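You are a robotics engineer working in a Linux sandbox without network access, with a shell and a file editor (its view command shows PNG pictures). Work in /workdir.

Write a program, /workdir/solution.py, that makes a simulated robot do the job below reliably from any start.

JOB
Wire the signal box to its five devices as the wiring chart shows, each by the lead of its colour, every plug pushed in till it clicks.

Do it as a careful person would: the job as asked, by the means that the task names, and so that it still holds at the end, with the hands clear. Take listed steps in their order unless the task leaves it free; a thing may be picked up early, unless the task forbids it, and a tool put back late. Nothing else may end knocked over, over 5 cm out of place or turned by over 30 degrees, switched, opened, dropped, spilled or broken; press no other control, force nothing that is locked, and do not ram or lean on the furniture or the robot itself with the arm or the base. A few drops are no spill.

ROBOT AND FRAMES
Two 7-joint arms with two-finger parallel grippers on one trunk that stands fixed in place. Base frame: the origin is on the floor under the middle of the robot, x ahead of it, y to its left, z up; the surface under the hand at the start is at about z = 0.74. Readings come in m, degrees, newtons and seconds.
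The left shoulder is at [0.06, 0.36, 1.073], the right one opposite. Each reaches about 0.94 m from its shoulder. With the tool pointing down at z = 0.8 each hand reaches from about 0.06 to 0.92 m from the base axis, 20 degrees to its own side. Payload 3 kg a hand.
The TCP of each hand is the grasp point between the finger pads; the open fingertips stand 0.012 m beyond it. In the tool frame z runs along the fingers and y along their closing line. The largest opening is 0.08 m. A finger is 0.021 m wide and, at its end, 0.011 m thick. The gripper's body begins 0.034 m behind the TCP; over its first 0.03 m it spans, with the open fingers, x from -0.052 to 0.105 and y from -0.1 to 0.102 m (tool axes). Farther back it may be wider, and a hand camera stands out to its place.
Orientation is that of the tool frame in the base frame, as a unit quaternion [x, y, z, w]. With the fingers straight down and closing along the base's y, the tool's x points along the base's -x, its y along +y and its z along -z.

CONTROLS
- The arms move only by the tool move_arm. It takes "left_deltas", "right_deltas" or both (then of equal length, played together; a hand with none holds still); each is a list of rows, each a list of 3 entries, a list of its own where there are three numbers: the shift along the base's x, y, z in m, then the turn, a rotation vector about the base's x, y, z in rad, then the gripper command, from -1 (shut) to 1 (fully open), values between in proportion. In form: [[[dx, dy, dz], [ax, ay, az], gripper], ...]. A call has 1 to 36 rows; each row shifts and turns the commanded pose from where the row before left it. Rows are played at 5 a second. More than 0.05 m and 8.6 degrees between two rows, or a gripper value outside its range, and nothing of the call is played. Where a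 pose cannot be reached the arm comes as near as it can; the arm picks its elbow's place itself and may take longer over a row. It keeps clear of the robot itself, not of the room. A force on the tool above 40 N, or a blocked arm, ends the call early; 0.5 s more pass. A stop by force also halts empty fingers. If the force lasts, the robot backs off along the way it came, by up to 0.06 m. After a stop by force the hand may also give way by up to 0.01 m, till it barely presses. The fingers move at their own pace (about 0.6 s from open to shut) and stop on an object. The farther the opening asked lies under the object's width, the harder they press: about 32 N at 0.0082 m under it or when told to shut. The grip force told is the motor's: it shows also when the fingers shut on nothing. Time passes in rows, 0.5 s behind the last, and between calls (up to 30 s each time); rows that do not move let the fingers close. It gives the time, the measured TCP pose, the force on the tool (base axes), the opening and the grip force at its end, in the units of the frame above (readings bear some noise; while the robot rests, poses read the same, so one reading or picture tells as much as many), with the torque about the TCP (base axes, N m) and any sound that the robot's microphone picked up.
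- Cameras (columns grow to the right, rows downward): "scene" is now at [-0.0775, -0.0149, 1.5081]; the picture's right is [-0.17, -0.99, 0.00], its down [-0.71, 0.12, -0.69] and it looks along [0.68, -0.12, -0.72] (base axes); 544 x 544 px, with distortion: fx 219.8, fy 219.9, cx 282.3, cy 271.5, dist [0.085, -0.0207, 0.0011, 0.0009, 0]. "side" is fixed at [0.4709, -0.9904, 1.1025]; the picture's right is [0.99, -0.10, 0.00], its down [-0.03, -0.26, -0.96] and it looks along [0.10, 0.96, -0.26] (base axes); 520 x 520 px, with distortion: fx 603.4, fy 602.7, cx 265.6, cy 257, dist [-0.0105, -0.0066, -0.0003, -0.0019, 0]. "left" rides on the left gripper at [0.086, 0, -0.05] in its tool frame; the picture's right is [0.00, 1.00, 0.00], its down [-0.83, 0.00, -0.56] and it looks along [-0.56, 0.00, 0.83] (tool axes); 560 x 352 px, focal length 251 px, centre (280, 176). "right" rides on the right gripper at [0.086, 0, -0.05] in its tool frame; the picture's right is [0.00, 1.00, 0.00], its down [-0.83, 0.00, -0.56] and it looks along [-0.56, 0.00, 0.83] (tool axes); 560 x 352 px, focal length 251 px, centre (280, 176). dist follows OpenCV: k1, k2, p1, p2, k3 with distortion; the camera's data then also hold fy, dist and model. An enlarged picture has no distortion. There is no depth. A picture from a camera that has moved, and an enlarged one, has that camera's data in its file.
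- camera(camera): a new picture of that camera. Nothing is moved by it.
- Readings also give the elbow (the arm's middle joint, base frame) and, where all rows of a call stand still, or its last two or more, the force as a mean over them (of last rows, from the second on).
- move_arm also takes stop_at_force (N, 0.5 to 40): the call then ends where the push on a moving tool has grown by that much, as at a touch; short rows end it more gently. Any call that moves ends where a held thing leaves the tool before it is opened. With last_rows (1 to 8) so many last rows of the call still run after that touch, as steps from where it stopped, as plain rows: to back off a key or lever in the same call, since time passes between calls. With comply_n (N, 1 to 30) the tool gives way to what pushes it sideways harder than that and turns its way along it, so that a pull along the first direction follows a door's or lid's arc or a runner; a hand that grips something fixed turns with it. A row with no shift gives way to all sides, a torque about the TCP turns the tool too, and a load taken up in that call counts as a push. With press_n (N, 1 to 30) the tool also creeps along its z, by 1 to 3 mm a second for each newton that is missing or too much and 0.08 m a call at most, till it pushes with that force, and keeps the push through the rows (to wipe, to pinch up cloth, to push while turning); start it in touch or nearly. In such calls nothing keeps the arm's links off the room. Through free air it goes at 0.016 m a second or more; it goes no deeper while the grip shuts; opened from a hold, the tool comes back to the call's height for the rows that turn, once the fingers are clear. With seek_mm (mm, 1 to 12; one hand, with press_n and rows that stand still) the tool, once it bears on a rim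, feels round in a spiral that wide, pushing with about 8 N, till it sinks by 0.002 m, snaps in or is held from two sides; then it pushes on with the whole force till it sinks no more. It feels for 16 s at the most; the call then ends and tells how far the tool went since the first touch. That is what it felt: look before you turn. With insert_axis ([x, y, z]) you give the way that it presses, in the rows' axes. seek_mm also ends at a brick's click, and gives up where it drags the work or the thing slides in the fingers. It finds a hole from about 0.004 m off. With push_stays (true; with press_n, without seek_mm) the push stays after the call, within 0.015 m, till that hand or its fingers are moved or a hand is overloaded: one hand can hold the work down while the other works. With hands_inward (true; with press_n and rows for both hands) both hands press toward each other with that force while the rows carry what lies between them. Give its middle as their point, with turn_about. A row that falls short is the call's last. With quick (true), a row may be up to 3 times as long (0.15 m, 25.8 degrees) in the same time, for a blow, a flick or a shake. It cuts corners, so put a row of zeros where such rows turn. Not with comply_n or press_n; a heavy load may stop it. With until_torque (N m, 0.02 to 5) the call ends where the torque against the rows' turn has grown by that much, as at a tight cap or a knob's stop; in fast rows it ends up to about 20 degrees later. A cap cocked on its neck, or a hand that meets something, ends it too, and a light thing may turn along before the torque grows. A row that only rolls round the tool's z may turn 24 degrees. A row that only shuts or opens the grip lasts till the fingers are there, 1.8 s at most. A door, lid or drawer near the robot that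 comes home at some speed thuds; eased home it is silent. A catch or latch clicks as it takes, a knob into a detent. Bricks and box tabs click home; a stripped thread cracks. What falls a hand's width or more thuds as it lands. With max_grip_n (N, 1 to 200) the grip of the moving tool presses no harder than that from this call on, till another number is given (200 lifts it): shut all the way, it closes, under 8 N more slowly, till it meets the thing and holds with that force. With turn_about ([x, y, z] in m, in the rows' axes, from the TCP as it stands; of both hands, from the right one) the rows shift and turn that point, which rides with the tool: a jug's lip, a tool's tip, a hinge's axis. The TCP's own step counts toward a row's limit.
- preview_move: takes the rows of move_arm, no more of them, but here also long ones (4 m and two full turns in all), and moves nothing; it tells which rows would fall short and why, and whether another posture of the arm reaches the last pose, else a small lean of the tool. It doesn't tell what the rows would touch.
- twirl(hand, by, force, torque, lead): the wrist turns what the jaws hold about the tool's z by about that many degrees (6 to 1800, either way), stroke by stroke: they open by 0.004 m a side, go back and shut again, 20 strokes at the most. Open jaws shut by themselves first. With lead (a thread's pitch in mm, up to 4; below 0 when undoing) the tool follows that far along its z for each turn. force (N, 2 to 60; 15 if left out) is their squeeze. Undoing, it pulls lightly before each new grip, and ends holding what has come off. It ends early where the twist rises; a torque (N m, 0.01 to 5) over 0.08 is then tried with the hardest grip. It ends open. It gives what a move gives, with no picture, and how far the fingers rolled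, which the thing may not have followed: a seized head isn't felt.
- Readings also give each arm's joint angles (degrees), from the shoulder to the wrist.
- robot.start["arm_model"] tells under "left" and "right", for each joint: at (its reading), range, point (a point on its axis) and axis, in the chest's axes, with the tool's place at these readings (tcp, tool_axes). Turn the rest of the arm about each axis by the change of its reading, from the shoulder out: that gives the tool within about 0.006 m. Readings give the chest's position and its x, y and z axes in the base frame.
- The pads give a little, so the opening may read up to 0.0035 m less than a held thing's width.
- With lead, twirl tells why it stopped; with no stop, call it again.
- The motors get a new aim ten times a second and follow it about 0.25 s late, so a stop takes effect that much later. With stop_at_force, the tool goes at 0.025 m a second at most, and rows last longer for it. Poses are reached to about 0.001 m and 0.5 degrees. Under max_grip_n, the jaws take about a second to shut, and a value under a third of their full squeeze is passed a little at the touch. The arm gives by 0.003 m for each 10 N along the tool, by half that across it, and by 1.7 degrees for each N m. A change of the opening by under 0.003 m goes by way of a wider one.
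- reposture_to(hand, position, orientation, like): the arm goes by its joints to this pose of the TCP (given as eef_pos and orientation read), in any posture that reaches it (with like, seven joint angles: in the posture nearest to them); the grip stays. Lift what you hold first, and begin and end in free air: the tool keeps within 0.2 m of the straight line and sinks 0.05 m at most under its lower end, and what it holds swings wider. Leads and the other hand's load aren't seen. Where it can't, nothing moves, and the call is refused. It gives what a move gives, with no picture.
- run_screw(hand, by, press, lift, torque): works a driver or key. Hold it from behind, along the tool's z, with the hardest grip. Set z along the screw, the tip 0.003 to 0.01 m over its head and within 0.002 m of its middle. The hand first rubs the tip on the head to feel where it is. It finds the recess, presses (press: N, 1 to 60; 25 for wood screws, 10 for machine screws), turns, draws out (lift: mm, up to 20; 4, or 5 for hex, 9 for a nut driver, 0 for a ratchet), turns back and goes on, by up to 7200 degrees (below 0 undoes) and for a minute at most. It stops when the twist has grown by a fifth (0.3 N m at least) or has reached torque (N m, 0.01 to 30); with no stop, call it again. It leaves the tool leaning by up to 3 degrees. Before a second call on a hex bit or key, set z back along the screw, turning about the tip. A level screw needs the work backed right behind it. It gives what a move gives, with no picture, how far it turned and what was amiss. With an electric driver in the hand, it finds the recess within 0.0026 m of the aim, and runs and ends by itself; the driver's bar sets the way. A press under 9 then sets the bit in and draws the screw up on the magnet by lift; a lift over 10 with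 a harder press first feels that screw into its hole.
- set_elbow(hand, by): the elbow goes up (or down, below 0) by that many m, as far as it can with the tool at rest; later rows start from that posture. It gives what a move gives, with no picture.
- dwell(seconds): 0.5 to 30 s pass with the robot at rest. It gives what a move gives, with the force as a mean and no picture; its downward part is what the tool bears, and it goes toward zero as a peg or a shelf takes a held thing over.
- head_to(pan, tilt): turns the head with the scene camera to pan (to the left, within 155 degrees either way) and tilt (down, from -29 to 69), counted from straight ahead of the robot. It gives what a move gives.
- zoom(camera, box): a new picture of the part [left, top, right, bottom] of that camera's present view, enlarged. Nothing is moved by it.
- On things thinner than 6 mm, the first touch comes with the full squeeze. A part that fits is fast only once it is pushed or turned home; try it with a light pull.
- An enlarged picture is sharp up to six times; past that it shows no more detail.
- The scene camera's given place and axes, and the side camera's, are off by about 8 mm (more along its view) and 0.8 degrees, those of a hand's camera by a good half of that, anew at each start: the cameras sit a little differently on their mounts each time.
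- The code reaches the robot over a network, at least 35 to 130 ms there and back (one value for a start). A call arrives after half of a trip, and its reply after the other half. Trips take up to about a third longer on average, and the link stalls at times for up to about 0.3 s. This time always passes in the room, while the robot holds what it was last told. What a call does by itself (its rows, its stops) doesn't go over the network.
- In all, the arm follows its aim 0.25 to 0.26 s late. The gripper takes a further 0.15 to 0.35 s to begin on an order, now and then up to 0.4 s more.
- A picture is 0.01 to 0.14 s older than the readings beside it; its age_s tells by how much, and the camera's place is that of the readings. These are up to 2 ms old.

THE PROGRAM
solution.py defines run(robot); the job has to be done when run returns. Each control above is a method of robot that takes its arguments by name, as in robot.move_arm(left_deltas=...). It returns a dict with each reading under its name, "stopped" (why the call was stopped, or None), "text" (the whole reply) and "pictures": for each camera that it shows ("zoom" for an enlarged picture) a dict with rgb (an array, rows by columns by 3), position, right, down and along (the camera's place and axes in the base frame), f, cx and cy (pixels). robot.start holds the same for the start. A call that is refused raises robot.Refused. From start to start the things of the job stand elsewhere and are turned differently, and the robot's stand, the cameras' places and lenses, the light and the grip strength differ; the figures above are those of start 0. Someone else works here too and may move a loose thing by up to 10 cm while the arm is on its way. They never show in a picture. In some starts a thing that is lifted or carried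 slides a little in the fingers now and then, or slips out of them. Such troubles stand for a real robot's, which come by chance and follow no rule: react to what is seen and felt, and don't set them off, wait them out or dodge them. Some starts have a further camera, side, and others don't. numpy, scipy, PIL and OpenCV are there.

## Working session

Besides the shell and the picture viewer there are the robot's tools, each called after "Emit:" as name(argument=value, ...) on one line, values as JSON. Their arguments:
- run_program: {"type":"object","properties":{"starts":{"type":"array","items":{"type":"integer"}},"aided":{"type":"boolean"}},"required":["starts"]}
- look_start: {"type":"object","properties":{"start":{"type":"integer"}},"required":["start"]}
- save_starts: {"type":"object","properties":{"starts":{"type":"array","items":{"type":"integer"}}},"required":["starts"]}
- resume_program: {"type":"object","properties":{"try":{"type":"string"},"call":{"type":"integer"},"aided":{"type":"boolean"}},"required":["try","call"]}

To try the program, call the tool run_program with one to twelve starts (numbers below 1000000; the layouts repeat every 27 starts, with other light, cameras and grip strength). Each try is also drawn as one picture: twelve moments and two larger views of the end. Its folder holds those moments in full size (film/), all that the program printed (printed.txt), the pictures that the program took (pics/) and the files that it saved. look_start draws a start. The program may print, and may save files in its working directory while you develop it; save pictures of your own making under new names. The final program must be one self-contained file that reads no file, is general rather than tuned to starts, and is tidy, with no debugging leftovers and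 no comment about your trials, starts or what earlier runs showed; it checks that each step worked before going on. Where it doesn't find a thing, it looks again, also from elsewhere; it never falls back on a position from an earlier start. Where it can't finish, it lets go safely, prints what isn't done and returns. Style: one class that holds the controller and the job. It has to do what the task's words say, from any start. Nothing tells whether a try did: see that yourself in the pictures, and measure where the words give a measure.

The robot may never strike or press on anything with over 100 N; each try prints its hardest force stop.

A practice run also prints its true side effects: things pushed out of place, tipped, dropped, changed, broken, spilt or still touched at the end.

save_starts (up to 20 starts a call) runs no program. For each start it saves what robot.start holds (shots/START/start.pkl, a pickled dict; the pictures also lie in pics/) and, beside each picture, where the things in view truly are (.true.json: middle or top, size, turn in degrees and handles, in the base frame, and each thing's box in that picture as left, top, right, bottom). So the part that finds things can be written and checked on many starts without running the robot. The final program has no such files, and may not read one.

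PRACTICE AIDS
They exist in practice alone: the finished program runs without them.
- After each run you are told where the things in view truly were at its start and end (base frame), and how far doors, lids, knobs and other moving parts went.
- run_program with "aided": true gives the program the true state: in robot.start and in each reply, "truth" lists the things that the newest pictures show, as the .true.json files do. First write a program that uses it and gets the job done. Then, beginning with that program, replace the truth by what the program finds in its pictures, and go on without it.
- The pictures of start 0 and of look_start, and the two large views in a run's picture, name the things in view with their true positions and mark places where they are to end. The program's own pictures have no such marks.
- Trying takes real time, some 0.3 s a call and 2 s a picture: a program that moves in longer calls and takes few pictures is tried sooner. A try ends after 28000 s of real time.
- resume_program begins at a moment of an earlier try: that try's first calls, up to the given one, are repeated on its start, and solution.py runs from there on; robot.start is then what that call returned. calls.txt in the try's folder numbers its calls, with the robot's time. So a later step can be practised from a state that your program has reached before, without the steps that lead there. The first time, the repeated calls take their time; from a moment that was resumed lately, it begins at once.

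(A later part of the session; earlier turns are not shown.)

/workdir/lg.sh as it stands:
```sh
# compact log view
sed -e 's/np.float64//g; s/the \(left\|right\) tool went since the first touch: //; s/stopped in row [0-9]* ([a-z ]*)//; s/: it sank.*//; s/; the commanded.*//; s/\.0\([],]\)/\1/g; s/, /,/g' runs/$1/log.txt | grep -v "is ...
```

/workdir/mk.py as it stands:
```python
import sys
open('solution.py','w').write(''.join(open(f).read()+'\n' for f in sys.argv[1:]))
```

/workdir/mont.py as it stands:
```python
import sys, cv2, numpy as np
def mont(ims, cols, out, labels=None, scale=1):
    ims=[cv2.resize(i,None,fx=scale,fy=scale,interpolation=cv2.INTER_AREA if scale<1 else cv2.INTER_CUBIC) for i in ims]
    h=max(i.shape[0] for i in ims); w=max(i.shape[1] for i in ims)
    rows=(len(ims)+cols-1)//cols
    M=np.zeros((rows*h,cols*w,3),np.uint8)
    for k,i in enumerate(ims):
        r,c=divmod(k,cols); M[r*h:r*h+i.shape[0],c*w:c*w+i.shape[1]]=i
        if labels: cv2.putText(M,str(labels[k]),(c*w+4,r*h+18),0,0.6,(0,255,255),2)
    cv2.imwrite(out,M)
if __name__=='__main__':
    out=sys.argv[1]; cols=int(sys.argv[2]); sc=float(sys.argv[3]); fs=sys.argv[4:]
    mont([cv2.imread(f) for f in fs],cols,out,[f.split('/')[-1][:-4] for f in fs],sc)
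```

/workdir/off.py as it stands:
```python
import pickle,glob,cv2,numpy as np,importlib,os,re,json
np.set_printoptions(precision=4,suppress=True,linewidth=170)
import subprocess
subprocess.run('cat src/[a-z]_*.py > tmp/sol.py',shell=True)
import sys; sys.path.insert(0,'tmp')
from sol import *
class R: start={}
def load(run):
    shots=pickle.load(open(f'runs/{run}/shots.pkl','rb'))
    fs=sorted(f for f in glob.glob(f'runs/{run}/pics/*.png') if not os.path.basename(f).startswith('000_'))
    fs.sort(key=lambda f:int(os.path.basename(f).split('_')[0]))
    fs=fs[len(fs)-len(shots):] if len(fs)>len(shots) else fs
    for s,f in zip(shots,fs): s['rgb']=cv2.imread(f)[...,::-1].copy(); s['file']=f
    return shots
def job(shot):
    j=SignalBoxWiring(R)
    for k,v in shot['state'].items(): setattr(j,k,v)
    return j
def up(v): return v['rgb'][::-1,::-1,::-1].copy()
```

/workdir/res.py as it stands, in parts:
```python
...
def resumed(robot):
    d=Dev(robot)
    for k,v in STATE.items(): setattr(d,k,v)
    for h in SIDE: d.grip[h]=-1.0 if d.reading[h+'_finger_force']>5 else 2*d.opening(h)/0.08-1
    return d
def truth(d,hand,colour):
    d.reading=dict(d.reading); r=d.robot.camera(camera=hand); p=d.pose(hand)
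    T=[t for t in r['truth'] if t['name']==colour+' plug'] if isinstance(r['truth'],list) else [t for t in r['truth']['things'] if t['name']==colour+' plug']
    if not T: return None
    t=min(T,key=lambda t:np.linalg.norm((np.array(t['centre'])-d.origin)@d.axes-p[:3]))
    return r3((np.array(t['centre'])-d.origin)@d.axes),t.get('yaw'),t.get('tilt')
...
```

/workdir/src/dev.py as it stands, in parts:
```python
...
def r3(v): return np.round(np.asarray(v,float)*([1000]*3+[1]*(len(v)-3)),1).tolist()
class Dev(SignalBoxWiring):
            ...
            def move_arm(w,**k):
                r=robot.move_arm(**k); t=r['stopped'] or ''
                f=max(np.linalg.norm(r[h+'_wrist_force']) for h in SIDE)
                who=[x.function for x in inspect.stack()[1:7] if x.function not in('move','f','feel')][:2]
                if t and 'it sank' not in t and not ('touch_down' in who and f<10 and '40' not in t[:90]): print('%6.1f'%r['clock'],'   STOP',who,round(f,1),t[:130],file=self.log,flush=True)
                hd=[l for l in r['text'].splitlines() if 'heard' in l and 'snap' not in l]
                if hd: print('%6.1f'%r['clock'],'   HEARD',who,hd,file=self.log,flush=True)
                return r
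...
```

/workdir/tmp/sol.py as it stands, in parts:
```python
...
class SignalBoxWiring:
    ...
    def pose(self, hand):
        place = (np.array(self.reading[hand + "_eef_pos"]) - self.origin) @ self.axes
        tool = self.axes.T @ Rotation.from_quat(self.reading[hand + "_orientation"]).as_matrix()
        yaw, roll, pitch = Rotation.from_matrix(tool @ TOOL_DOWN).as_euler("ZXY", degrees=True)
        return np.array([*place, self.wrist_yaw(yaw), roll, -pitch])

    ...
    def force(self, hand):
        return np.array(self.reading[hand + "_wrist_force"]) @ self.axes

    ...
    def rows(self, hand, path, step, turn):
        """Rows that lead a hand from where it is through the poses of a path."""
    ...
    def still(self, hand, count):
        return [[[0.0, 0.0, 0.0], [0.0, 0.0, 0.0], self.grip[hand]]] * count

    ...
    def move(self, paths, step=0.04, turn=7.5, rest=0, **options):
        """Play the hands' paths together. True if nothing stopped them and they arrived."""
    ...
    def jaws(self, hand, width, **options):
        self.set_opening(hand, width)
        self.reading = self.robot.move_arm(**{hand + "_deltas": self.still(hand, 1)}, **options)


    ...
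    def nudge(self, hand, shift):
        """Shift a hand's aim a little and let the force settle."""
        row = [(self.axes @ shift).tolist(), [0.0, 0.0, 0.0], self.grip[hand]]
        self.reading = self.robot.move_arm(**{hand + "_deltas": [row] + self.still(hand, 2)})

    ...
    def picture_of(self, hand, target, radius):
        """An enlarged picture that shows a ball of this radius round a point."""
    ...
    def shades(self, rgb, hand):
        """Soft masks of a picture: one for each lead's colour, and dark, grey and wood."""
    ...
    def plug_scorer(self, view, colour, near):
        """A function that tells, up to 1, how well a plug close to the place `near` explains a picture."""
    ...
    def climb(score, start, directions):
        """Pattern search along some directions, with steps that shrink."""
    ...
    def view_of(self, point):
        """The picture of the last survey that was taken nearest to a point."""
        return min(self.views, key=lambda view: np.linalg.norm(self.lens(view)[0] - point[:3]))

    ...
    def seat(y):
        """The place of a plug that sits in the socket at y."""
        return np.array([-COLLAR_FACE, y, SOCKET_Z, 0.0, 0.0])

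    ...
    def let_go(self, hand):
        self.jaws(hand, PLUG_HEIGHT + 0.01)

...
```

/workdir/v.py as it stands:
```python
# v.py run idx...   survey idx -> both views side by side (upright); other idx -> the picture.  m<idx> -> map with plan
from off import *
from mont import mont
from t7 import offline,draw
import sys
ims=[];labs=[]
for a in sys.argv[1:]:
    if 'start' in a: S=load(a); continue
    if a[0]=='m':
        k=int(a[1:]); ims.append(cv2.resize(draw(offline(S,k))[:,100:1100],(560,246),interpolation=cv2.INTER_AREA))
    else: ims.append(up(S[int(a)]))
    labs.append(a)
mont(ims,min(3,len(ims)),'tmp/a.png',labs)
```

```bash
cd /workdir
sh lg.sh 010_start25 260 | awk '($1>236 && $1<262)'; echo; sh lg.sh 010_start26 260 | awk '($1>196 && $1<222)'; echo; sh lg.sh 010_start20 260 | awk '($1>292 && $1<318)'; grep -n "lookout\|travel" src/d_fixture.py; sed -n 1,75p src/d_fixture.py
```

```text
 243.2 close_look ('right','blue',[-144.6,-170.4,8.5,322.5,0],[-1.5,0.5,0,-1.5,0])
 247.7    STOP ['touch_down','pick_up'] 1.1 : the force on the tool passed its limit at 40 N (the readings are from after the stop); the command
 250.1 pick_up ([0.64,-24,0.045,0],[-29.7,0,23],0.0152)

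 207.8    STOP ['touch_down','sweep'] 1.8 : the force on the tool passed its limit at 40 N (the readings are from after the stop); the commande
 212.5 sweep ('right',[-137.7,-128.7,14.9,60,0,20],[-29.8,-51.6,0])
 216.8 survey #30 seated 1 g(-275,-221,-99) g(-200,295,82) y(-158,-287,-61) y(-77,200,66) w(-135,-369,-64) w(-210,139,103) b(-177,-205,-94) r(-155,-218,-63) r(-127,287,80) j3 2 28

 300.0 touch_down (False,'dz 5.3',0)
 302.8      move not ok sweep {'right': [-6.7,-4.5,-1.2,-2.5,-1.1,1.5]} 
 304.9      move not ok touch_down {'right': [-5.9,-3.5,-0.7,-1.8,-1.6,1.7]} 
 304.9 touch_down (False,'dz 5.4',0)
 305.9    STOP ['sweep','try_shift'] 3.0 : the force on the tool passed its limit at 45 N (the readings are from after the stop); the commande
 306.7 sweep ('right',[-116.2,-113.7,14.9,60,0,-20],[28.8,49.8,0])
 310.8 survey #34 seated 1 g(-285,-258,-92) g(-265,263,88) y(-136,-151,-105) y(-187,337,112) w(-215,-332,-90) w(-224,190,93) b(-90,-143,-75) r(-188,-254,-96) r(-121,256,94) j3 27 -4
12:            self.travel({hand: np.array([x, y + 0.19 * side, 0.36, 0, 0, -10]) for hand, side in SIDE.items()})
80:            self.travel({hand: pose})
223:            self.travel({hand: self.viewpoint([0.2, y, 0.17], 0.46, (0, 0, pitch))})
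    # ------------------------------------------------------- fixture and chart

    def set_frame(self, origin, yaw):
        """Move the bench frame to an origin and heading given in the present one."""
        self.origin = self.origin + self.axes @ origin
        self.axes = self.axes @ Rotation.from_euler("z", yaw).as_matrix()

    def find_box(self):
        """Set the bench frame roughly from the foot of the signal box's face."""
        xs, ys = np.arange(0.4, 1.0, 0.002), np.arange(-0.6, 0.6, 0.002)
        for x, y in ((0.56, 0.0), (0.64, -0.12), (0.48, 0.12)):
            self.travel({hand: np.array([x, y + 0.19 * side, 0.36, 0, 0, -10]) for hand, side in SIDE.items()})
            feet = []
            for hand in SIDE:
                view = self.picture(hand)
                self.learn_wood(view)
                rgb, covered = self.unwarp(view, self.grid(xs, ys, 0.0))
                hues, _ = self.hues(rgb, hand)
                teal = covered & (self.likeness(hues, BOX_HUE) > 0.5) & (hues[..., 1] > 0.22)
                feet.append(self.box_foot(ndimage.binary_opening(teal, iterations=3), xs, ys))
            feet = [foot for foot in feet if foot and abs(foot[2] - BOX_WIDTH) < 0.03]
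            if feet:
                middle, yaw, _ = min(feet, key=lambda foot: abs(foot[2] - BOX_WIDTH))
                self.set_frame(middle, yaw)
                return
        raise CannotFinish("the signal box was not found")

    @staticmethod
    def box_foot(teal, xs, ys):
        """Middle, heading and length of the straight near edge of the largest teal patch."""
        labels, count = ndimage.label(teal)
        if not count:
            return None
        patch = labels == np.argmax(np.bincount(labels.ravel())[1:]) + 1
        columns = np.flatnonzero(patch.any(axis=0))
        x, y = xs[patch.argmax(axis=0)[columns]], ys[columns]
        votes = [(slope, np.sort(x - slope * y)[len(x) // 4]) for slope in np.arange(-0.35, 0.35, 0.01)]
        near = max((np.abs(x - slope * y - offset) < 0.004 for slope, offset in votes), key=np.sum)
        if near.sum() < 30:
            return None
        slope, offset = np.polyfit(y[near], x[near], 1)
        middle = (y[near].min() + y[near].max()) / 2
        return np.array([offset + slope * middle, middle, 0.0]), -math.atan(slope), np.ptp(y[near]) * math.hypot(1, slope)

    def socket_marks(self, view, band):
        """The sockets in a picture, dark discs in bright rings: (y, on the box, pixel) of each, left to right."""
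        cell = 0.0004
        ys, zs = np.arange(-0.5, 0.5, cell), SOCKET_Z + np.arange(-band - 0.008, band + 0.008, cell)
        rgb, covered = self.unwarp(view, self.grid(0.0, ys, zs))
        level = np.log(rgb.astype(np.float32).mean(axis=-1) + 15)
        offsets = np.mgrid[-20:21, -20:21] * cell
        radius, angle = np.hypot(*offsets), np.arctan2(*offsets)
        ring = np.exp(-((radius - SOCKET_RADIUS - 0.0006) / 0.0005) ** 2)
        disc = np.exp(-((radius - SOCKET_RADIUS + 0.0008) / 0.0006) ** 2)
        response = cv2.filter2D(level, -1, ring / ring.sum() - disc / disc.sum())
        inside = ndimage.minimum_filter(covered, 41, mode="constant")
        peaks = (response == ndimage.maximum_filter(response, 41)) & (response > 0.2) & inside
        sector = ((angle + math.pi) * 4 / math.pi).astype(int).ravel() % 8
        hues, _ = self.hues(rgb, view["hand"])
        marks = []
        for i, j in zip(*np.nonzero(peaks)):
            patch = level[i - 20:i + 21, j - 20:j + 21]
            outer, inner = (np.bincount(sector, (weight * patch).ravel()) / np.bincount(sector, weight.ravel())
                            for weight in (ring, disc))
            if (outer - inner).min() < 0.4 * response[i, j]:
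                continue
            di, dj = ((a - c) / (2 * (a - 2 * b + c)) for a, b, c in (response[i - 1:i + 2, j], response[i, j - 1:j + 2]))
            point = [0.0, ys[i] + di * cell, zs[j] + dj * cell]
            on_box = np.median(hues[i - 20:i + 21, j - 20:j + 21, 0][radius > 0.008]) < 0.45 * BOX_HUE[0]
            marks.append((point[1], on_box, self.project(view, point)))
        return marks[::-1]

    def socket_views(self, hand, shift):
        """Pictures of the socket row from five attitudes; the first shows this side's devices."""
        side, views = SIDE[hand], []
```

```bash
cd /workdir && for r in 13 14 20 23 25 26; do echo -n "$r: "; grep touch_down\ \( runs/010_start$r/log.txt | sed -e "s/.*dz \([-0-9.]*\)', \([0-9.]*\).*/\1\/\2/; s/\/0.0$//; s/\/0$//; s/\/0.005/c/" | tr '\n' ' '; echo; done; python3 - <<'E'
import pickle
for r in (13,14,20,23,25,26):
    S=pickle.load(open(f'runs/010_start{r}/shots.pkl','rb')); print(S[-1]['state']['origin'], S[-1]['state']['axes'][0])
E
sed -n 75,233p src/d_fixture.py
```

```text
13: 4.2 3.6 20.8 5.8 0.5 5.0c 0.4 6.3c 0.7 0.5 0.5 0.4 5.7c 0.5 0.5 
14: 10.0 4.6 2.8 0.6 0.6 6.1c 6.7c 19.7 4.8 5.5c 0.4 0.6 0.5 0.5 0.6 6.4c 0.5 0.6 0.7 0.5 
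20: 0.9 5.4c 0.9 1.0 5.5 5.4 1.1 5.4 5.4 5.3 5.4 0.9 5.8c 14.3c 0.9 7.2c 15.3c 0.8 1.0 1.0 6.3c 1.1 1.0 0.9 1.1 
23: 0.7 1.0 0.8 0.7 5.5c 5.6 5.1 29.8 0.8 5.8c 0.9 6.4c 0.8 0.9 2.2 0.8 1.1 0.9 0.8 
25: 1.3 1.1 0.9 0.9 1.1 5.4c 0.8 5.0c 1.3 6.2c 0.9 0.9 2.3 1.1 1.0 1.0 
26: 1.7 1.8 1.9 10.6 6.7 5.0c 2.1 1.7 1.7 5.8 6.1 5.1c 1.7 1.9 6.9 1.7 1.7 1.8 1.9 1.9 1.8 5.9 5.8 1.8 5.6c 6.5c 2.0 1.7 1.7 1.8 1.7 
[ 0.7182306  -0.03004975  0.74014307] [9.99999574e-01 9.22499054e-04 0.00000000e+00]
[ 0.71846345 -0.08037849  0.7401436 ] [0.99999932 0.00116209 0.        ]
[0.66775821 0.06986643 0.73977394] [ 0.99999906 -0.00137011  0.        ]
[0.71729311 0.01945922 0.73986395] [ 9.99999524e-01 -9.75425065e-04  0.00000000e+00]
[ 0.71702326 -0.03004406  0.73979063] [9.99999599e-01 8.95572443e-04 0.00000000e+00]
[0.76789139 0.02009417 0.73897085] [ 0.9999991  -0.00134368  0.        ]
        side, views = SIDE[hand], []
        for y, radius, angles in ((0.25, 0.11, (0, 0, 33)), (0.08, 0.12, (-25, 0, 25)), (0.02, 0.1, (-10, 25, 38)),
                                  (0.02, 0.1, (-10, -25, 25)), (0.02, 0.1, (0, 0, 12))):
            target = [0.0, side * (y + shift), SOCKET_Z + 0.01]
            pose = self.viewpoint(target, 0.27 + shift, (side * angles[0], side * angles[1], angles[2]))
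            self.travel({hand: pose})
            views.append(self.picture_of(hand, target, radius + shift))
        return views

    def map_sockets(self):
        """Find the ten sockets, and with them the exact bench frame and both cameras' mounting errors."""
        views = []
        for shift in (0.0, 0.03):
            for hand in SIDE:
                views += self.socket_views(hand, shift)
            if self.fit_ports(views) and self.fit_socket_row(views):
                return views
        raise CannotFinish("five ports and five devices were not found")

    def fit_ports(self, views):
        """First adjustment, from the pictures that show all five ports."""
        sightings = []
        for view in views:
            ports = [mark for mark in self.socket_marks(view, 0.03) if mark[1]]
            if len(ports) == 5:
                sightings += [(number, y, pixel, view) for number, (y, _, pixel) in enumerate(ports)]
        if {sighting[3]["hand"] for sighting in sightings} != set(SIDE) or len(sightings) < 15:
            return False
        self.adjust(sightings)
        return True

    def fit_socket_row(self, views):
        """Second adjustment, from every socket in every picture."""
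        marks = sorted(((*mark, view) for view in views for mark in self.socket_marks(view, 0.005)), key=lambda mark: -mark[0])
        numbers = np.r_[0, np.cumsum(np.diff([mark[0] for mark in marks]) < -0.012)]
        if numbers[-1] != 9:
            return False
        ys = self.adjust([(number, y, pixel, view) for number, (y, _, pixel, view) in zip(numbers, marks)])
        on_box = np.bincount(numbers, [mark[1] for mark in marks]) > np.bincount(numbers) / 2
        if on_box.sum() != 5:
            return False
        middle = np.median(ys[on_box])
        self.set_frame([0.0, middle, 0.0], 0.0)
        self.ports, self.devices = list(ys[on_box] - middle), list(ys[~on_box] - middle)
        return True

    def adjust(self, sightings):
        """Fit the bench frame and the camera mounts to sightings (socket, rough y, pixel, picture); give each socket's y."""
        numbers = np.array([sighting[0] for sighting in sightings])
        views = {id(sighting[3]): sighting[3] for sighting in sightings}

        def misses(state):
            mounts, (face, slope, height) = dict(zip(SIDE, (state[:6], state[6:12]))), state[12:15]
            lenses = {key: self.lens(view, mounts[view["hand"]]) for key, view in views.items()}
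            pixels = [self.project(view, [face + slope * y, y, height], lenses[id(view)]) - pixel
                      for (_, _, pixel, view), y in zip(sightings, state[15:][numbers])]
            priors = np.r_[state[:12] / np.tile([0.005] * 3 + [0.01] * 3, 2),
                           (self.origin[2] + height - TABLE_Z - SOCKET_Z) / 0.001]
            return np.r_[np.ravel(pixels) / 0.5, priors]

        rough = np.bincount(numbers, [sighting[1] for sighting in sightings]) / np.bincount(numbers)
        start = np.r_[self.mount["left"], self.mount["right"], 0.0, 0.0, SOCKET_Z, rough]
        state = optimize.least_squares(misses, start, x_scale=0.001).x
        state = optimize.least_squares(misses, state, x_scale=0.001, loss="soft_l1").x
        self.mount = dict(zip(SIDE, (state[:6], state[6:12])))
        self.set_frame([state[12], 0.0, state[14] - SOCKET_Z], -math.atan(state[13]))
        return state[15:] * math.hypot(1, state[13])

    @staticmethod
    def word_shape(rgb):
        """The dark lettering on a light strip, cut to its outline and stretched to a fixed size."""
        grey = cv2.cvtColor(rgb, cv2.COLOR_RGB2GRAY).astype(np.float32)
        ink = np.clip(0.88 - grey / max(np.percentile(grey, 80), 1.0), 0, 1)
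        if ink.max() < 0.1:
            return None
        lines, _ = ndimage.label(ink.mean(axis=1) > 0.4 * ink.mean(axis=1).max())
        ink = ink[lines == np.argmax(np.bincount(lines)[1:]) + 1]
        columns = np.flatnonzero(ink.max(axis=0) > 0.3 * np.percentile(ink.max(axis=0), 90))
        shape = cv2.resize(ink[:, columns[0]:columns[-1] + 1], (160, 16), interpolation=cv2.INTER_AREA)
        shape = cv2.GaussianBlur(shape, (0, 0), 1.5)
        shape -= shape.mean()
        return shape / max(np.linalg.norm(shape), 1e-6)

    def label_shapes(self, y, views):
        """The word on a device's label, from each picture that faces it."""
        points = self.grid(0.0, y - np.linspace(-0.46, 0.46, 280) * DEVICE_WIDTH, np.arange(*LABEL_Z[::-1], -0.0002))
        shapes = []
        for view in views:
            rgb, covered = self.unwarp(view, points.swapaxes(0, 1))
            if covered.all() and abs(self.lens(view)[0][1] - y) < 0.2:
                shapes.append(self.word_shape(rgb))
        return [shape for shape in shapes if shape is not None]

    def chart_stripes(self, hues, shortest):
        """The two ends of each coloured stripe in an upright picture of the chart, from the top; None if one is missing."""
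        stripes = {}
        for colour in sorted(set(LEAD_HUES) - {"white"}):
            mask = self.likeness(hues, LEAD_HUES[colour]) > np.maximum(self.likeness(hues, BOX_HUE), 0.5)
            labels, count = ndimage.label(ndimage.binary_opening(mask, np.ones((2, 11))))
            patches = [np.nonzero(labels == label) for label in range(1, count + 1)]
            patches = [(v, u) for v, u in patches if np.ptp(u) > shortest and np.ptp(u) ** 2 > 6 * len(u)]
            if not patches:
                return None
            v, u = min(patches, key=lambda patch: patch[0].mean())
            stripes[colour] = [(end, np.polyval(np.polyfit(u, v, 1), end)) for end in (u.min(), u.max())]
        return dict(sorted(stripes.items(), key=lambda item: item[1][0][1]))

    def chart_picture(self, hand):
        """An enlarged picture of the chart's table, or None where the camera does not see it."""
        stripes = self.chart_stripes(self.hues(self.picture(hand)["rgb"][::-1, ::-1], hand)[0], 35)
        if not stripes:
            return None
        ends = np.array(list(stripes.values()))
        length = np.median(ends[:, 1, 0] - ends[:, 0, 0])
        size = np.array([PICTURE_W, PICTURE_H])
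        half = size / 2 * np.clip(2.7 * length / PICTURE_W, 1 / 6, 0.95)
        middle = np.clip(size - np.median(ends[:, 1], axis=0) + [0.2 * length, 0], half, size - half)
        return self.picture(hand, [int(round(edge)) for edge in (*(middle - half), *(middle + half))])

    def chart_rows(self, view):
        """The chart's five rows from the top, as (lead colour, shape of the device's name), or None."""
        rgb = np.ascontiguousarray(view["rgb"][::-1, ::-1])
        hues, _ = self.hues(rgb, view["hand"])
        stripes = self.chart_stripes(hues, 90)
        if not stripes:
            return None
        ends = np.array(list(stripes.values()), np.float32)
        gaps = np.diff(ends[..., 1].mean(axis=1))
        lines = np.r_[0, np.cumsum(np.round(gaps / max(gaps.min(), 1.0)))].astype(int)
        layout = cv2.findHomography(np.array([(end, line) for line in lines for end in (0, 1)], np.float32), ends.reshape(-1, 2))[0]
        if lines[-1] > 4 or layout is None:
            return None

        def cut(picture, across, down):
            points = np.stack(np.meshgrid(across, down), axis=-1).astype(np.float32)
            return cv2.remap(picture, cv2.perspectiveTransform(points, layout), None, cv2.INTER_CUBIC)

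        teal = self.likeness(hues, BOX_HUE).astype(np.float32)
        spare = [line for line in range(lines[-1] - 4, 5) if line not in lines]
        white = max(spare, key=lambda line: cut(teal, np.linspace(-0.25, -0.02, 20), line + np.linspace(-0.5, 0.1, 10)).mean())
        rows = sorted([*zip(lines, stripes), (white, "white")])
        return [(colour, self.word_shape(cut(rgb, np.linspace(1.02, 1.81, 320), line + np.linspace(-0.57, 0.16, 56))))
                for line, colour in rows]

    def read_chart(self, socket_views):
        """Give each lead its two sockets, matching the names on the chart with the devices' labels."""
        labels = [self.label_shapes(y, socket_views) for y in self.devices]
        for hand, y, pitch in (("right", 0.0, 25), ("right", -0.1, 18), ("left", 0.1, 18), ("left", 0.0, 30)):
            self.travel({hand: self.viewpoint([0.2, y, 0.17], 0.46, (0, 0, pitch))})
            view = self.chart_picture(hand)
            rows = view and self.chart_rows(view)
            if not rows or any(name is None for _, name in rows):
                continue
            match = np.array([[max((np.sum(name * shape) for shape in shapes), default=0.0) for shapes in labels] for _, name in rows])
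            _, chosen = optimize.linear_sum_assignment(match, maximize=True)
            if np.array_equal(chosen, match.argmax(axis=1)) and match.max(axis=1).min() > 0.55:
                self.wiring = {colour: [port, self.devices[device]] for (colour, _), port, device in zip(rows, self.ports, chosen)}
                return
        raise CannotFinish("the wiring chart could not be read")
```

```bash
cd /workdir && sh lg.sh 010_start14 200 | awk '($1>40 && $1<200)' | cut -c1-150; cat t7.py; python3 v.py 010_start14 m14 m16 m18 m20 m22 m24
```

```text
  51.8 touch_down (False,'dz 10.0',0)
  54.4      move not ok sweep {'left': [0.3,-0.1,-7,-0,-0.1,0.3]} 
  56.7 touch_down (False,'dz 4.6',0)
  59.1 sweep ('left',[-18.7,80.9,15.6,0,0,30],[-42.2,0,0])
  63.2 survey #16 seated 0 g(-265,-341,-90) g(-267,180,90) y(-31,-222,-83) y(-148,284,101) w(-218,-301,-92) w(-207,220,90) b(-37,-363,-74) b(-95,151,9
  84.1 sweep ('right',[-36.5,-83.5,14.9,0,0,20],[-100.1,0,0])
  88.7 survey #18 seated 0 g(-265,-341,-90) g(-267,180,90) y(-56,-208,-44) y(-149,284,101) w(-218,-301,-91) w(-207,220,90) b(-40,-354,-69) b(-101,140,
 111.3 drag ('right',[-110.2,-200.1,12,-67.9,0,0],[-78.3,45.2,0])
 116.0 survey #20 seated 0 g(-265,-341,-90) g(-267,180,90) y(-56,-208,-42) y(-149,284,101) w(-218,-301,-92) w(-207,220,90) b(-94,-292,-53) b(-98,163,5
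 116.0   no reach {'right': ([-55.3,79.4,15.6,30,0,30],[-94.4,56.8,15.6,30,0,30])}
 127.3    STOP ['sweep','try_shift'] 0.9 : the force on the tool changed by as much as was asked
 127.3 sweep ('left',[-55.3,79.4,15.6,30,0,30],[-39.1,-22.6,0])
 131.6 survey #22 seated 0 g(-265,-341,-91) g(-267,180,90) y(-56,-208,-42) y(-148,285,101) w(-218,-301,-92) w(-207,221,90) b(-94,-292,-54) b(-98,164,5
 141.8    STOP ['sweep','try_shift'] 0.7 : the force on the tool changed by as much as was asked
 141.8 sweep ('right',[-53.4,61.8,15.6,30,0,30],[-39.6,-22.9,0])
 146.5 survey #24 seated 0 g(-265,-341,-90) g(-267,180,90) y(-56,-208,-42) y(-149,285,102) w(-218,-301,-92) w(-207,221,90) b(-94,-292,-53) b(-98,164,5
 156.8    STOP ['sweep','try_shift'] 1.4 : the force on the tool changed by as much as was asked
 156.8 sweep ('left',[-56.5,118.9,15.6,30,0,30],[-38,-22,0])
 161.2 survey #26 seated 0 g(-265,-341,-90) g(-267,180,90) y(-56,-208,-42) y(-149,285,102) w(-218,-301,-92) w(-207,221,90) b(-94,-292,-54) b(-98,164,5
 161.2   no reach {'right': ([-38.6,49.2,14.9,0,0,20],[-128,49.2,14.9,0,0,20])}
 178.5 sweep ('left',[-38.6,49.2,14.9,0,0,20],[-89.4,0,0])
 182.2 survey #28 seated 0 g(-264,-341,-90) g(-267,180,90) y(-55,-208,-41) y(-148,285,101) w(-218,-301,-92) w(-207,220,90) b(-94,-293,-52) b(-100,166,
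 191.2 close_look ('left','blue',[-100.2,166.4,8.5,51.7,0],[-0.2,-3.1,0,-2.3,0])
 197.6 pick_up ([0.8,0,0.034,0.005],[-27,0,27.3],0.0149)
from off import *
from mont import mont
from t6 import show
import sys,time
def offline(S,k):
    j=job(S[k])
    if not j.ports:
        V=[s for s in S if 'socket_views' in s['who']][:10]; j=job(V[0]); j.fit_ports(V);j.fit_socket_row(V)
    j.views=S[k:k+2] if k!=-2 else S[-2:]
    if not j.wiring: j.wiring={c:[j.ports[i],j.devices[d]] for i,(c,d) in enumerate(zip(['green','yellow','white','blue','red'],[1,3,4,0,2]))}
    j.table=j.table_map(j.views)
    j.free=[(c,p) for c in j.wiring for p in j.free_plugs(c)]
    j.table['height']=j.height_map()
    return j
def px(p): return (int((MAP_Y[-1]-p[1])/CELL),int((MAP_X[-1]-p[0])/CELL))
def draw(j):
    im=show(j.table); cl=j.table['clutter'][::-1,::-1]>0.5; im[cl]=im[cl]//3
    for c,p in j.free:
        g=j.grasps(p)
        if g:
            pose=j.grasp_pose(p,g[0][1]); a=j.heading(pose[3]+90)
            for s in (1,-1): cv2.line(im,px(pose[:3]+s*a*g[0][2]/2),px(pose[:3]+s*a*(g[0][2]/2+.014)),(0,140,255) if g[0][3] else (255,255,0),3)
        else:
            cv2.circle(im,px(p),20,(0,0,255),1)
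            for r in j.shifts(c,p)[:1]:
                cv2.circle(im,px(r.pose),6,(0,255,255),-1 if r.opening else 2); cv2.arrowedLine(im,px(r.pose),px(r.pose[:3]+r.stroke),(0,255,255),1)
    return im
if __name__=='__main__':
    ims=[]
    for run in sys.argv[1:]:
        t=time.time(); j=offline(load(run),-2); t1=time.time()-t; ims.append(draw(j)); print(run,len(j.free),round(t1,1),round(time.time()-t,1))
    mont(ims,2,'tmp/a.png',scale=0.7)
```

View /workdir/tmp/a.png

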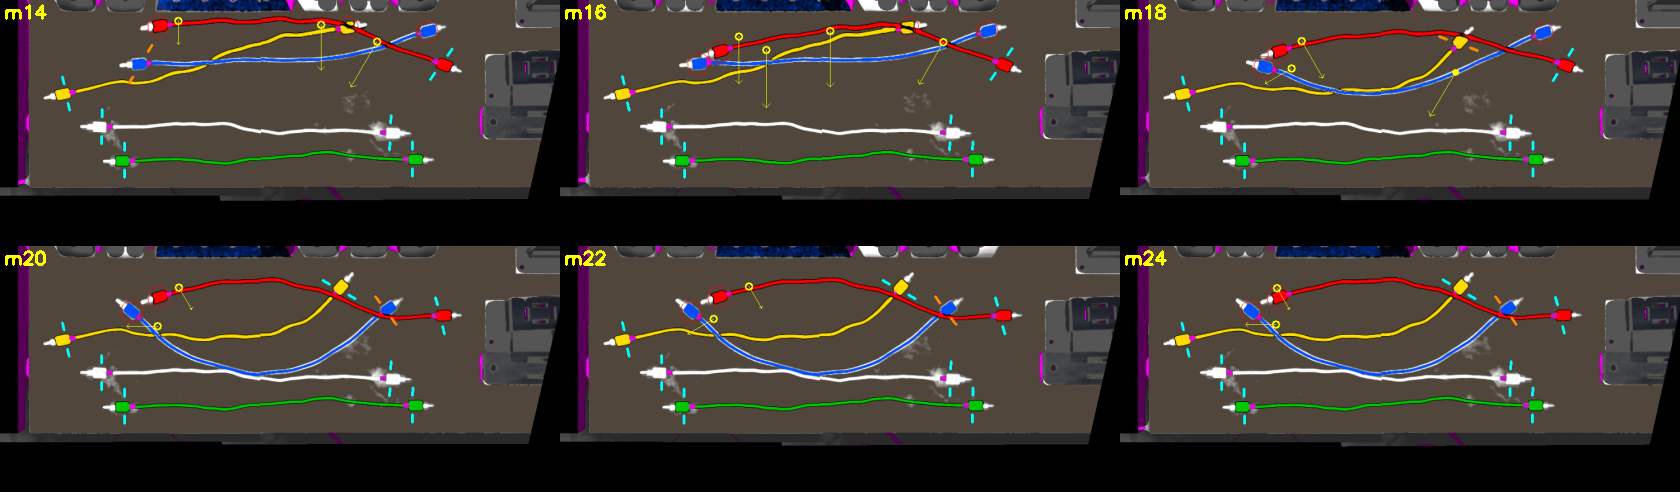

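```bash
cd /workdir && ls shots | tr '\n' ' '; ls shots/0 shots/0/pics; python3 - <<'E'
import json,glob,numpy as np
d=json.load(open(glob.glob('shots/0/pics/*scene*.true.json')[0])); 
T=d if isinstance(d,list) else d['things']
print(T[-1])
for s in range(27):
    seen={}
    for f in glob.glob(f'shots/{s}/pics/*.true.json'):
        d=json.load(open(f)); T=d if isinstance(d,list) else d['things']
        for t in T:
            if 'plug' in t['name'] or 'lead' in t['name']: continue
            seen[t['name']]=t
    print(s,[(n[:14],np.round(np.array(t.get('centre',t.get('top')))*1000).astype(int).tolist(),np.round(np.array(t['size'])*1000).astype(int).tolist()) for n,t in seen.items()])
E
```

```text
0 1 10 11 12 13 14 15 16 17 18 19 2 20 21 22 23 24 25 26 3 4 5 6 7 8 9 shots/0:
pics
start.pkl

shots/0/pics:
000_left.json
000_left.png
000_left.true.json
000_right.json
000_right.png
000_right.true.json
000_scene.json
000_scene.png
000_scene.true.json
000_side.json
000_side.png
000_side.true.json
{'name': 'setting torch', 'centre': [0.57, 0.504, 0.803], 'size': [0.214, 0.038, 0.115], 'yaw': -90.0, 'tilt': 0, 'foot_top_z': [0.745, 0.861], 'box': [103, 278, 158, 307]}
0 [('setting torch', [570, 504, 803], [214, 38, 115])]
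1 [('short top plat', [662, -485, 757], [100, 58, 6])]
2 [('long foot plat', [518, -585, 757], [192, 58, 6])]
3 [('setting torch', [520, 604, 803], [214, 38, 115])]
4 [('setting torch', [520, 604, 803], [214, 38, 115])]
5 [('setting torch', [520, 604, 803], [214, 38, 115])]
6 [('setting torch', [570, 554, 803], [214, 38, 115])]
7 [('setting torch', [520, 504, 803], [214, 38, 115])]
8 [('long foot plat', [468, -635, 757], [192, 58, 6])]
9 [('wiring chart', [916, -74, 873], [420, 193, 265])]
10 [('setting torch', [570, 554, 803], [214, 38, 115])]
11 [('long foot plat', [518, -635, 757], [192, 58, 6])]
12 [('setting torch', [570, 554, 803], [214, 38, 115])]
13 [('setting torch', [520, 504, 803], [214, 38, 115])]
14 [('long foot plat', [518, -635, 757], [192, 58, 6])]
15 [('long foot plat', [568, -485, 757], [192, 58, 6])]
16 [('gold locating ', [675, 445, 769], [23, 23, 50])]
17 [('setting torch', [570, 554, 803], [214, 38, 115])]
18 [('short top plat', [562, -535, 757], [100, 58, 6])]
19 [('setting torch', [570, 604, 803], [214, 38, 115])]
20 [('short top plat', [562, -485, 757], [100, 58, 6])]
21 [('setting torch', [470, 554, 803], [214, 38, 115])]
22 [('wiring chart', [938, 0, 873], [420, 193, 265])]
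23 [('setting torch', [520, 554, 803], [214, 38, 115])]
24 [('setting torch', [570, 454, 803], [214, 38, 115])]
25 [('setting torch', [520, 504, 803], [214, 38, 115])]
26 [('setting torch', [570, 554, 803], [214, 38, 115])]
```

```bash
cd /workdir && cat > x1.py <<'E'
def run(robot):
    d=resumed(robot); h='left'; c=LOC['colour']
    def show(tag): print(tag,r3(d.pose(h)),d.force(h).round(1),d.reading.get('heard'),(d.reading['stopped'] or '')[:50],truth(d,h,c)[0][0])
    ax=d.axes[:,0].tolist()
    d.reading=robot.move_arm(left_deltas=d.still(h,12),press_n=20,comply_n=2,insert_axis=ax); show('press'); print([k for k in d.reading if 'left' not in k and 'right' not in k], d.reading['text'][-90:])
    d.reading=robot.move_arm(left_deltas=d.still(h,5),comply_n=1); show('relax')
    d.reading=robot.move_arm(left_deltas=d.still(h,5),comply_n=1); show('relax')
    try:
        d.move({h:[d.pose(h)-[0.004,0,0,0,0,0]]},step=0.0005,stop_at_force=3,comply_n=2); show('pull stop')
    except robot.Refused as e: print(e)
    for i in range(9):
        d.nudge(h,[-0.0009,0,0]); show('pull')
        if d.force(h)[0]>32: break
E
python3 res.py 010_start20 100.8 x1.py
```

```text
call ['56', '100.8', 's', 'move_arm']
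```

Emit:
resume_program(try="010_start20", call=56, aided=true)

```text
start 20: the program ran to its end; ended at 122 s after 26 calls; force stops 0; side effects: sg blue lead a is still touched; picture: runs/014_start20/film.png
truly, at the start (base frame, m): blue lead middle [0.585, -0.067, 0.743]; blue plug middle [0.548, 0.197, 0.749], turned 7.0 degrees; blue plug middle [0.62, -0.331, 0.749], turned 7.0 degrees; green lead middle [0.395, 0.072, 0.744]; green plug middle [0.402, 0.339, 0.748], turned -2.0 degrees; green plug middle [0.381, -0.194, 0.748], turned 178.0 degrees; red lead middle [0.511, 0.094, 0.743]; red plug middle [0.546, 0.357, 0.749], turned 174.0 degrees; red plug middle [0.48, -0.17, 0.749], turned -7.0 degrees; yellow lead middle [0.533, 0.078, 0.745]; yellow plug middle [0.497, 0.338, 0.748], turned 178.0 degrees; yellow plug middle [0.577, -0.182, 0.748], turned 6.0 degrees; white lead middle [0.452, -0.002, 0.744]; white plug middle [0.446, 0.265, 0.748], turned 1.0 degrees; white plug middle [0.452, -0.268, 0.748], turned -179.0 degrees; short top plate middle [0.562, -0.485, 0.757], turned -88.0 degrees
truly, at the end (base frame, m): blue lead middle [0.552, 0.121, 0.755]; blue plug middle [0.652, 0.33, 0.78], turned -91.0 degrees; blue plug middle [0.543, -0.144, 0.748], turned -170.0 degrees; green lead middle [0.395, 0.072, 0.744]; green plug middle [0.402, 0.339, 0.748], turned -2.0 degrees; green plug middle [0.381, -0.194, 0.748], turned 178.0 degrees; red lead middle [0.516, 0.094, 0.744]; red plug middle [0.542, 0.358, 0.748], turned -9.0 degrees; red plug middle [0.475, -0.17, 0.748], turned 173.0 degrees; yellow lead middle [0.519, 0.142, 0.745]; yellow plug middle [0.49, 0.4, 0.748], turned 177.0 degrees; yellow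 plug middle [0.525, -0.114, 0.748], turned 6.0 degrees; white lead middle [0.452, -0.002, 0.744]; white plug middle [0.446, 0.265, 0.748], turned 1.0 degrees; white plug middle [0.452, -0.268, 0.748], turned -179.0 degrees; gold locating pin middle [0.625, 0.545, 0.769], turned -90.0 degrees
press [-25.9, 260.3, 51.7, -0.1, -0.1, 25.0] [-19.5  -2.5   0.2] snap  -15.4
['stopped', 'text', 'clock', 'chest position', 'chest axes', 'head pan, tilt', 'heard', 'truth', 'pictures'] .0, 0.0004], [0.0, 1.0, 0.0], [-0.0004, 0.0, 1.0]]
head pan, tilt: [6.8, 54.3]
heard: snap
relax [-25.9, 260.3, 51.7, -0.1, 0.0, 25.0] [-18.8  -1.3  -0.3] None  -15.4
relax [-25.9, 260.3, 51.7, -0.1, 0.0, 25.0] [-19.3  -1.7   0.1] None  -15.4
pull stop [-25.9, 260.3, 51.6, -0.1, -0.0, 25.1] [-16.   -2.9  -0.1] None  -15.4
pull [-25.9, 260.3, 51.6, 0.0, -0.0, 25.1] [-12.5  -1.9   0.5] None  -15.4
pull [-25.9, 260.3, 51.6, 0.0, -0.0, 25.2] [-9.9 -0.8 -1.4] None  -15.4
pull [-25.9, 260.3, 51.6, 0.0, -0.0, 25.3] [-5.1 -1.4 -1.7] None  -15.4
pull [-25.9, 260.2, 51.5, 0.0, -0.0, 25.3] [-3.3 -0.8 -2.2] None  -15.4
pull [-25.9, 260.2, 51.5, 0.1, -0.1, 25.4] [-0.6  0.2 -2.8] None  -15.4
pull [-26.0, 260.3, 51.5, 0.0, -0.1, 25.5] [ 3.2 -0.9 -4.1] None  -15.4
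pull [-26.0, 260.3, 51.6, 0.1, -0.1, 25.5] [ 6.4 -1.2 -4.2] None  -15.4
pull [-26.1, 260.3, 51.8, 0.1, -0.1, 25.7] [ 9.5 -2.3 -5. ] None  -15.4
pull [-26.8, 260.5, 51.8, 0.1, -0.1, 25.8] [ 9.7 -0.3 -1.8] None  -15.4
```

```bash
cd /workdir && cat > x1.py <<'E'
def run(robot):
    d=resumed(robot); h='left'; c=LOC['colour']
    def show(tag): print(tag,r3(d.pose(h))[0],d.force(h).round(1),d.reading.get('heard'),(d.reading['stopped'] or '')[:50],truth(d,h,c)[0][0])
    ax=d.axes[:,0].tolist()
    d.reading=robot.move_arm(left_deltas=d.still(h,12),press_n=20,comply_n=2,insert_axis=ax); show('press')
    d.nudge(h,[-0.0045,0,0]); show('unload')
    for i in range(14):
        d.nudge(h,[-0.0009,0,0]); show('pull')
        if d.force(h)[0]>32: break
E
python3 res.py 010_start20 100.8 x1.py
```

```text
call ['56', '100.8', 's', 'move_arm']
```

Emit:
resume_program(try="010_start20", call=56, aided=true)

```text
start 20: the program ran to its end; ended at 124 s after 32 calls; force stops 0; side effects: sg blue lead a is still touched; picture: runs/015_start20/film.png
truly, at the start (base frame, m): blue lead middle [0.585, -0.067, 0.743]; blue plug middle [0.548, 0.197, 0.749], turned 7.0 degrees; blue plug middle [0.62, -0.331, 0.749], turned 7.0 degrees; green lead middle [0.395, 0.072, 0.744]; green plug middle [0.402, 0.339, 0.748], turned -2.0 degrees; green plug middle [0.381, -0.194, 0.748], turned 178.0 degrees; red lead middle [0.511, 0.094, 0.743]; red plug middle [0.546, 0.357, 0.749], turned 174.0 degrees; red plug middle [0.48, -0.17, 0.749], turned -7.0 degrees; yellow lead middle [0.533, 0.078, 0.745]; yellow plug middle [0.497, 0.338, 0.748], turned 178.0 degrees; yellow plug middle [0.577, -0.182, 0.748], turned 6.0 degrees; white lead middle [0.452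, -0.002, 0.744]; white plug middle [0.446, 0.265, 0.748], turned 1.0 degrees; white plug middle [0.452, -0.268, 0.748], turned -179.0 degrees; short top plate middle [0.562, -0.485, 0.757], turned -88.0 degrees
truly, at the end (base frame, m): blue lead middle [0.547, 0.121, 0.756]; blue plug middle [0.641, 0.33, 0.781], turned -95.0 degrees; blue plug middle [0.543, -0.144, 0.748], turned -171.0 degrees; green lead middle [0.395, 0.072, 0.744]; green plug middle [0.402, 0.339, 0.748], turned -2.0 degrees; green plug middle [0.381, -0.194, 0.748], turned 178.0 degrees; red lead middle [0.516, 0.094, 0.744]; red plug middle [0.542, 0.358, 0.748], turned -9.0 degrees; red plug middle [0.475, -0.17, 0.748], turned 173.0 degrees; yellow lead middle [0.519, 0.143, 0.745]; yellow plug middle [0.49, 0.4, 0.748], turned 177.0 degrees; yellow plug middle [0.525, -0.114, 0.748], turned 6.0 degrees; white lead middle [0.452, -0.002, 0.744]; white plug middle [0.446, 0.265, 0.748], turned 1.0 degrees; white plug middle [0.452, -0.268, 0.748], turned -179.0 degrees; gold locating pin middle [0.625, 0.545, 0.769], turned -90.0 degrees
press -25.9 [-19.5  -2.5   0.2] snap  -15.4
unload -25.9 [-6.2 -1.4 -0.6] None  -15.4
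pull -25.9 [-2.9 -0.3 -1.7] None  -15.4
pull -25.9 [-0.4 -0.5 -3.5] None  -15.4
pull -25.9 [ 3.1 -1.8 -3.1] None  -15.4
pull -26.0 [ 5.3 -1.5 -4. ] None  -15.4
pull -26.1 [ 9.1 -0.4 -3.8] None  -15.4
pull -26.1 [ 8.7 -0.6 -4.3] None  -15.4
pull -27.6 [10.5 -1.2 -3.2] None  -16.4
pull -28.1 [ 8.9 -1.7 -2.6] None  -17.4
pull -28.7 [10.2 -1.2 -3.2] None  -17.4
pull -29.7 [10.3 -1.1 -1.9] None  -18.4
pull -32.3 [ 3.9 -1.2 -1.1] None  -21.4
pull -33.9 [ 1.6 -0.3 -0.8] None  -23.4
pull -35.8 [ 0.8 -1.6  0.2] pop  -25.4
pull -36.9 [-0.2 -0.5  0.1] None  -26.4
```

```bash
cd /workdir
cat > t9.py <<'E'
from off import *
import sys
from multiprocessing import Pool
def fit(j,c,y):
    g=j.seat(y); v=j.view_of(g)
    if 'shades' not in v: v['shades']=j.shades(v['rgb'],v['hand'])
    sc=j.plug_scorer(v,c,g)
    p,s=j.climb(sc,g,[[.002,0,0,0,0],[0,.001,0,0,0],[0,-.0015,0,4,0]])
    return (p[0]-g[0])*1000,s
def one(run):
    S=load(run); rows={}
    for i,s in enumerate(S):
        if 'survey' not in s['who'] or s['hand']!='left': continue
        j=job(s); j.views=S[i:i+2]
        for c,ys in j.wiring.items():
            for y in ys:
                dx,sc=fit(j,c,y)
                rows.setdefault((c,round(y,3)),[[],[]])[y in j.seated].append((dx,sc))
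    return ['%s %-6s %6.3f empty max %.2f | '%(run[9:],c,y,max(s for _,s in e))+' '.join('%.1f/%d'%(d,100*s) for d,s in f[:1]+f[1:][-7:]) for (c,y),(e,f) in rows.items()]
if __name__=='__main__':
    for o in Pool(2).map(one,['010_start%d'%k for k in (13,14,20,26)]): print('\n'.join(o))
E
time python3 t9.py
```

```text
13 green   0.092 empty max -0.53 | -0.7/47
13 green   0.175 empty max -0.11 | 0.0/51 -0.5/52
13 yellow  0.046 empty max -0.65 | -1.0/56 -0.8/55 -1.0/56 -1.0/56 -0.8/56 -1.0/57 -1.0/55 -1.3/52
13 yellow -0.260 empty max -0.13 | 1.8/57 0.0/58 0.0/61 0.0/58 0.0/58 0.0/60 0.0/54 0.0/56
13 white   0.000 empty max -0.45 | 1.5/56 1.0/55 0.8/50
13 white  -0.345 empty max 0.21 | 2.5/64 2.0/65 2.2/64 2.0/64
13 blue   -0.046 empty max -0.41 | 2.2/52 1.5/54 1.5/54 2.0/51 1.5/52
13 blue    0.260 empty max -0.12 | -0.2/56 0.5/57 -0.2/54 0.2/57 0.0/56 0.0/58
13 red    -0.092 empty max -0.55 | 0.8/52 1.0/51 1.0/51 0.5/48 0.5/48 0.5/48 0.7/51
13 red    -0.175 empty max -0.13 | 2.3/50 0.5/48 0.5/46 1.5/49 1.5/51 1.0/49 1.0/48 1.7/49
14 green   0.092 empty max -0.46 | -0.5/52
14 green   0.175 empty max -0.18 | -1.0/56 -1.0/55
14 yellow  0.046 empty max -0.50 | -0.3/53 0.5/54 -0.3/52 -0.3/50 -1.0/52
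14 yellow -0.260 empty max -0.12 | 0.2/51 0.7/57 0.3/53 0.3/53 0.0/54 0.5/55
14 white   0.000 empty max -0.40 | 0.5/49 0.5/50 0.5/48
14 white  -0.345 empty max 0.20 | 1.0/66 1.0/64 0.5/66 1.0/64
14 blue   -0.046 empty max -0.41 | 0.3/44 0.5/42 0.5/45 0.3/43 1.0/44 0.2/43 0.3/43 0.0/45
14 blue    0.260 empty max -0.25 | 0.5/58 0.5/54 0.7/54 0.5/55 0.8/55 0.5/56 0.5/57 0.5/57
14 red    -0.092 empty max -0.51 | 1.5/50 0.8/50 0.8/51 0.7/52 1.3/49 0.7/48 0.8/50
14 red    -0.175 empty max 0.54 | 1.0/53 1.0/52 0.5/50 1.0/51 0.5/52 1.0/53 0.5/49 0.7/50
20 green   0.092 empty max -0.43 | -0.5/46
20 green   0.175 empty max -0.16 | -0.5/50 -0.5/52
20 yellow  0.046 empty max -0.45 | -1.0/51 -0.7/51 -1.0/46 -0.7/49 -1.5/46
20 yellow -0.260 empty max -0.16 | 0.0/53 0.0/52 -0.5/50 -0.5/52 -1.0/51 -0.5/52 -0.5/52
20 white   0.000 empty max -0.32 | -0.3/47 -0.5/49 -1.0/45
20 white  -0.345 empty max 0.20 | 0.0/60 0.0/61 0.0/60 0.0/58
20 blue   -0.046 empty max -0.36 | 1.5/49 0.2/41 0.3/42 0.0/42 0.3/41 0.2/40 0.0/40 1.5/49
20 blue    0.260 empty max 0.51 | 0.5/56 -0.2/54 -0.2/56 -0.8/53 -0.2/54 -0.3/52 -0.2/55 -0.8/54
20 red    -0.092 empty max -0.59 | 0.0/50 0.0/49 0.0/51 0.0/51 0.0/52 0.0/50 0.0/48 0.0/49
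20 red    -0.175 empty max -0.16 | -0.5/53 -1.0/50 -1.0/48 -1.2/50 -1.0/49 -1.2/48 -1.0/50 -1.0/47
26 green   0.092 empty max -0.49 | -0.3/42
26 green   0.175 empty max -0.12 | 0.0/47 0.0/45
26 yellow  0.046 empty max -0.50 | -1.8/51 -2.0/51 -1.8/50 -2.0/48 -2.5/38 -1.7/50 -1.8/47 -2.2/44
26 yellow -0.260 empty max -0.15 | -1.3/46 -2.5/48 -2.7/47 -2.0/49 -2.0/48 -2.5/49 -2.5/48 -2.8/47
26 white   0.000 empty max -0.36 | 0.0/45 0.8/47 0.5/45 0.8/45
26 white  -0.345 empty max 0.23 | 1.0/54 1.0/52 0.5/56 1.0/52 1.0/55
26 blue   -0.046 empty max -0.49 | 1.8/50 1.2/49 0.0/50 0.3/49 1.0/47 1.0/48 1.0/49 1.0/49
26 blue    0.260 empty max -0.15 | 0.3/55 -1.5/54 -1.0/54 -1.5/54 -1.5/54 -1.0/52 -1.0/54 -1.0/51
26 red    -0.092 empty max -0.56 | -1.0/49 -0.7/48 -0.7/48 -0.8/49 -0.8/49 -1.0/49
26 red    -0.175 empty max 0.48 | -1.2/49 -0.5/47 -1.2/47 -0.5/48 -0.5/48 -1.0/49 -0.5/48 -1.2/49
real	1m31.379s
user	2m29.202s
sys	0m3.329s
```

```bash
cd /workdir && cat > x1.py <<'E'
def run(robot):
    d=resumed(robot); h='left'; c=LOC['colour']
    def show(tag): print(tag,r3(d.pose(h))[0],d.force(h).round(1),d.reading.get('heard'),(d.reading['stopped'] or '')[:50],truth(d,h,c)[0][0])
    ax=d.axes[:,0].tolist()
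    d.reading=robot.move_arm(left_deltas=d.still(h,12),press_n=20,comply_n=2,insert_axis=ax); show('press')
    x0=d.pose(h)[0]
    for out in (0.0012,0.0027):
        d.nudge(h,[-0.0045,0,0])
        for i in range(14):
            d.nudge(h,[-0.0009,0,0])
            if d.pose(h)[0]<x0-out: break
        show('pulled')
        for i in range(3): d.nudge(h,[0.0009,0,0]); show('eased')
        d.let_go(h); show('open'); d.reading=robot.dwell(seconds=3); show('later')
        d.picture_of(h,[-0.02,LOC['y'],0.04],0.03)
        d.jaws(h,0)
        d.reading=robot.move_arm(left_deltas=d.still(h,12),press_n=20,comply_n=2,insert_axis=ax); show('press')
        x0=d.pose(h)[0]
E
python3 res.py 010_start20 100.8 x1.py
```

```text
call ['56', '100.8', 's', 'move_arm']
```

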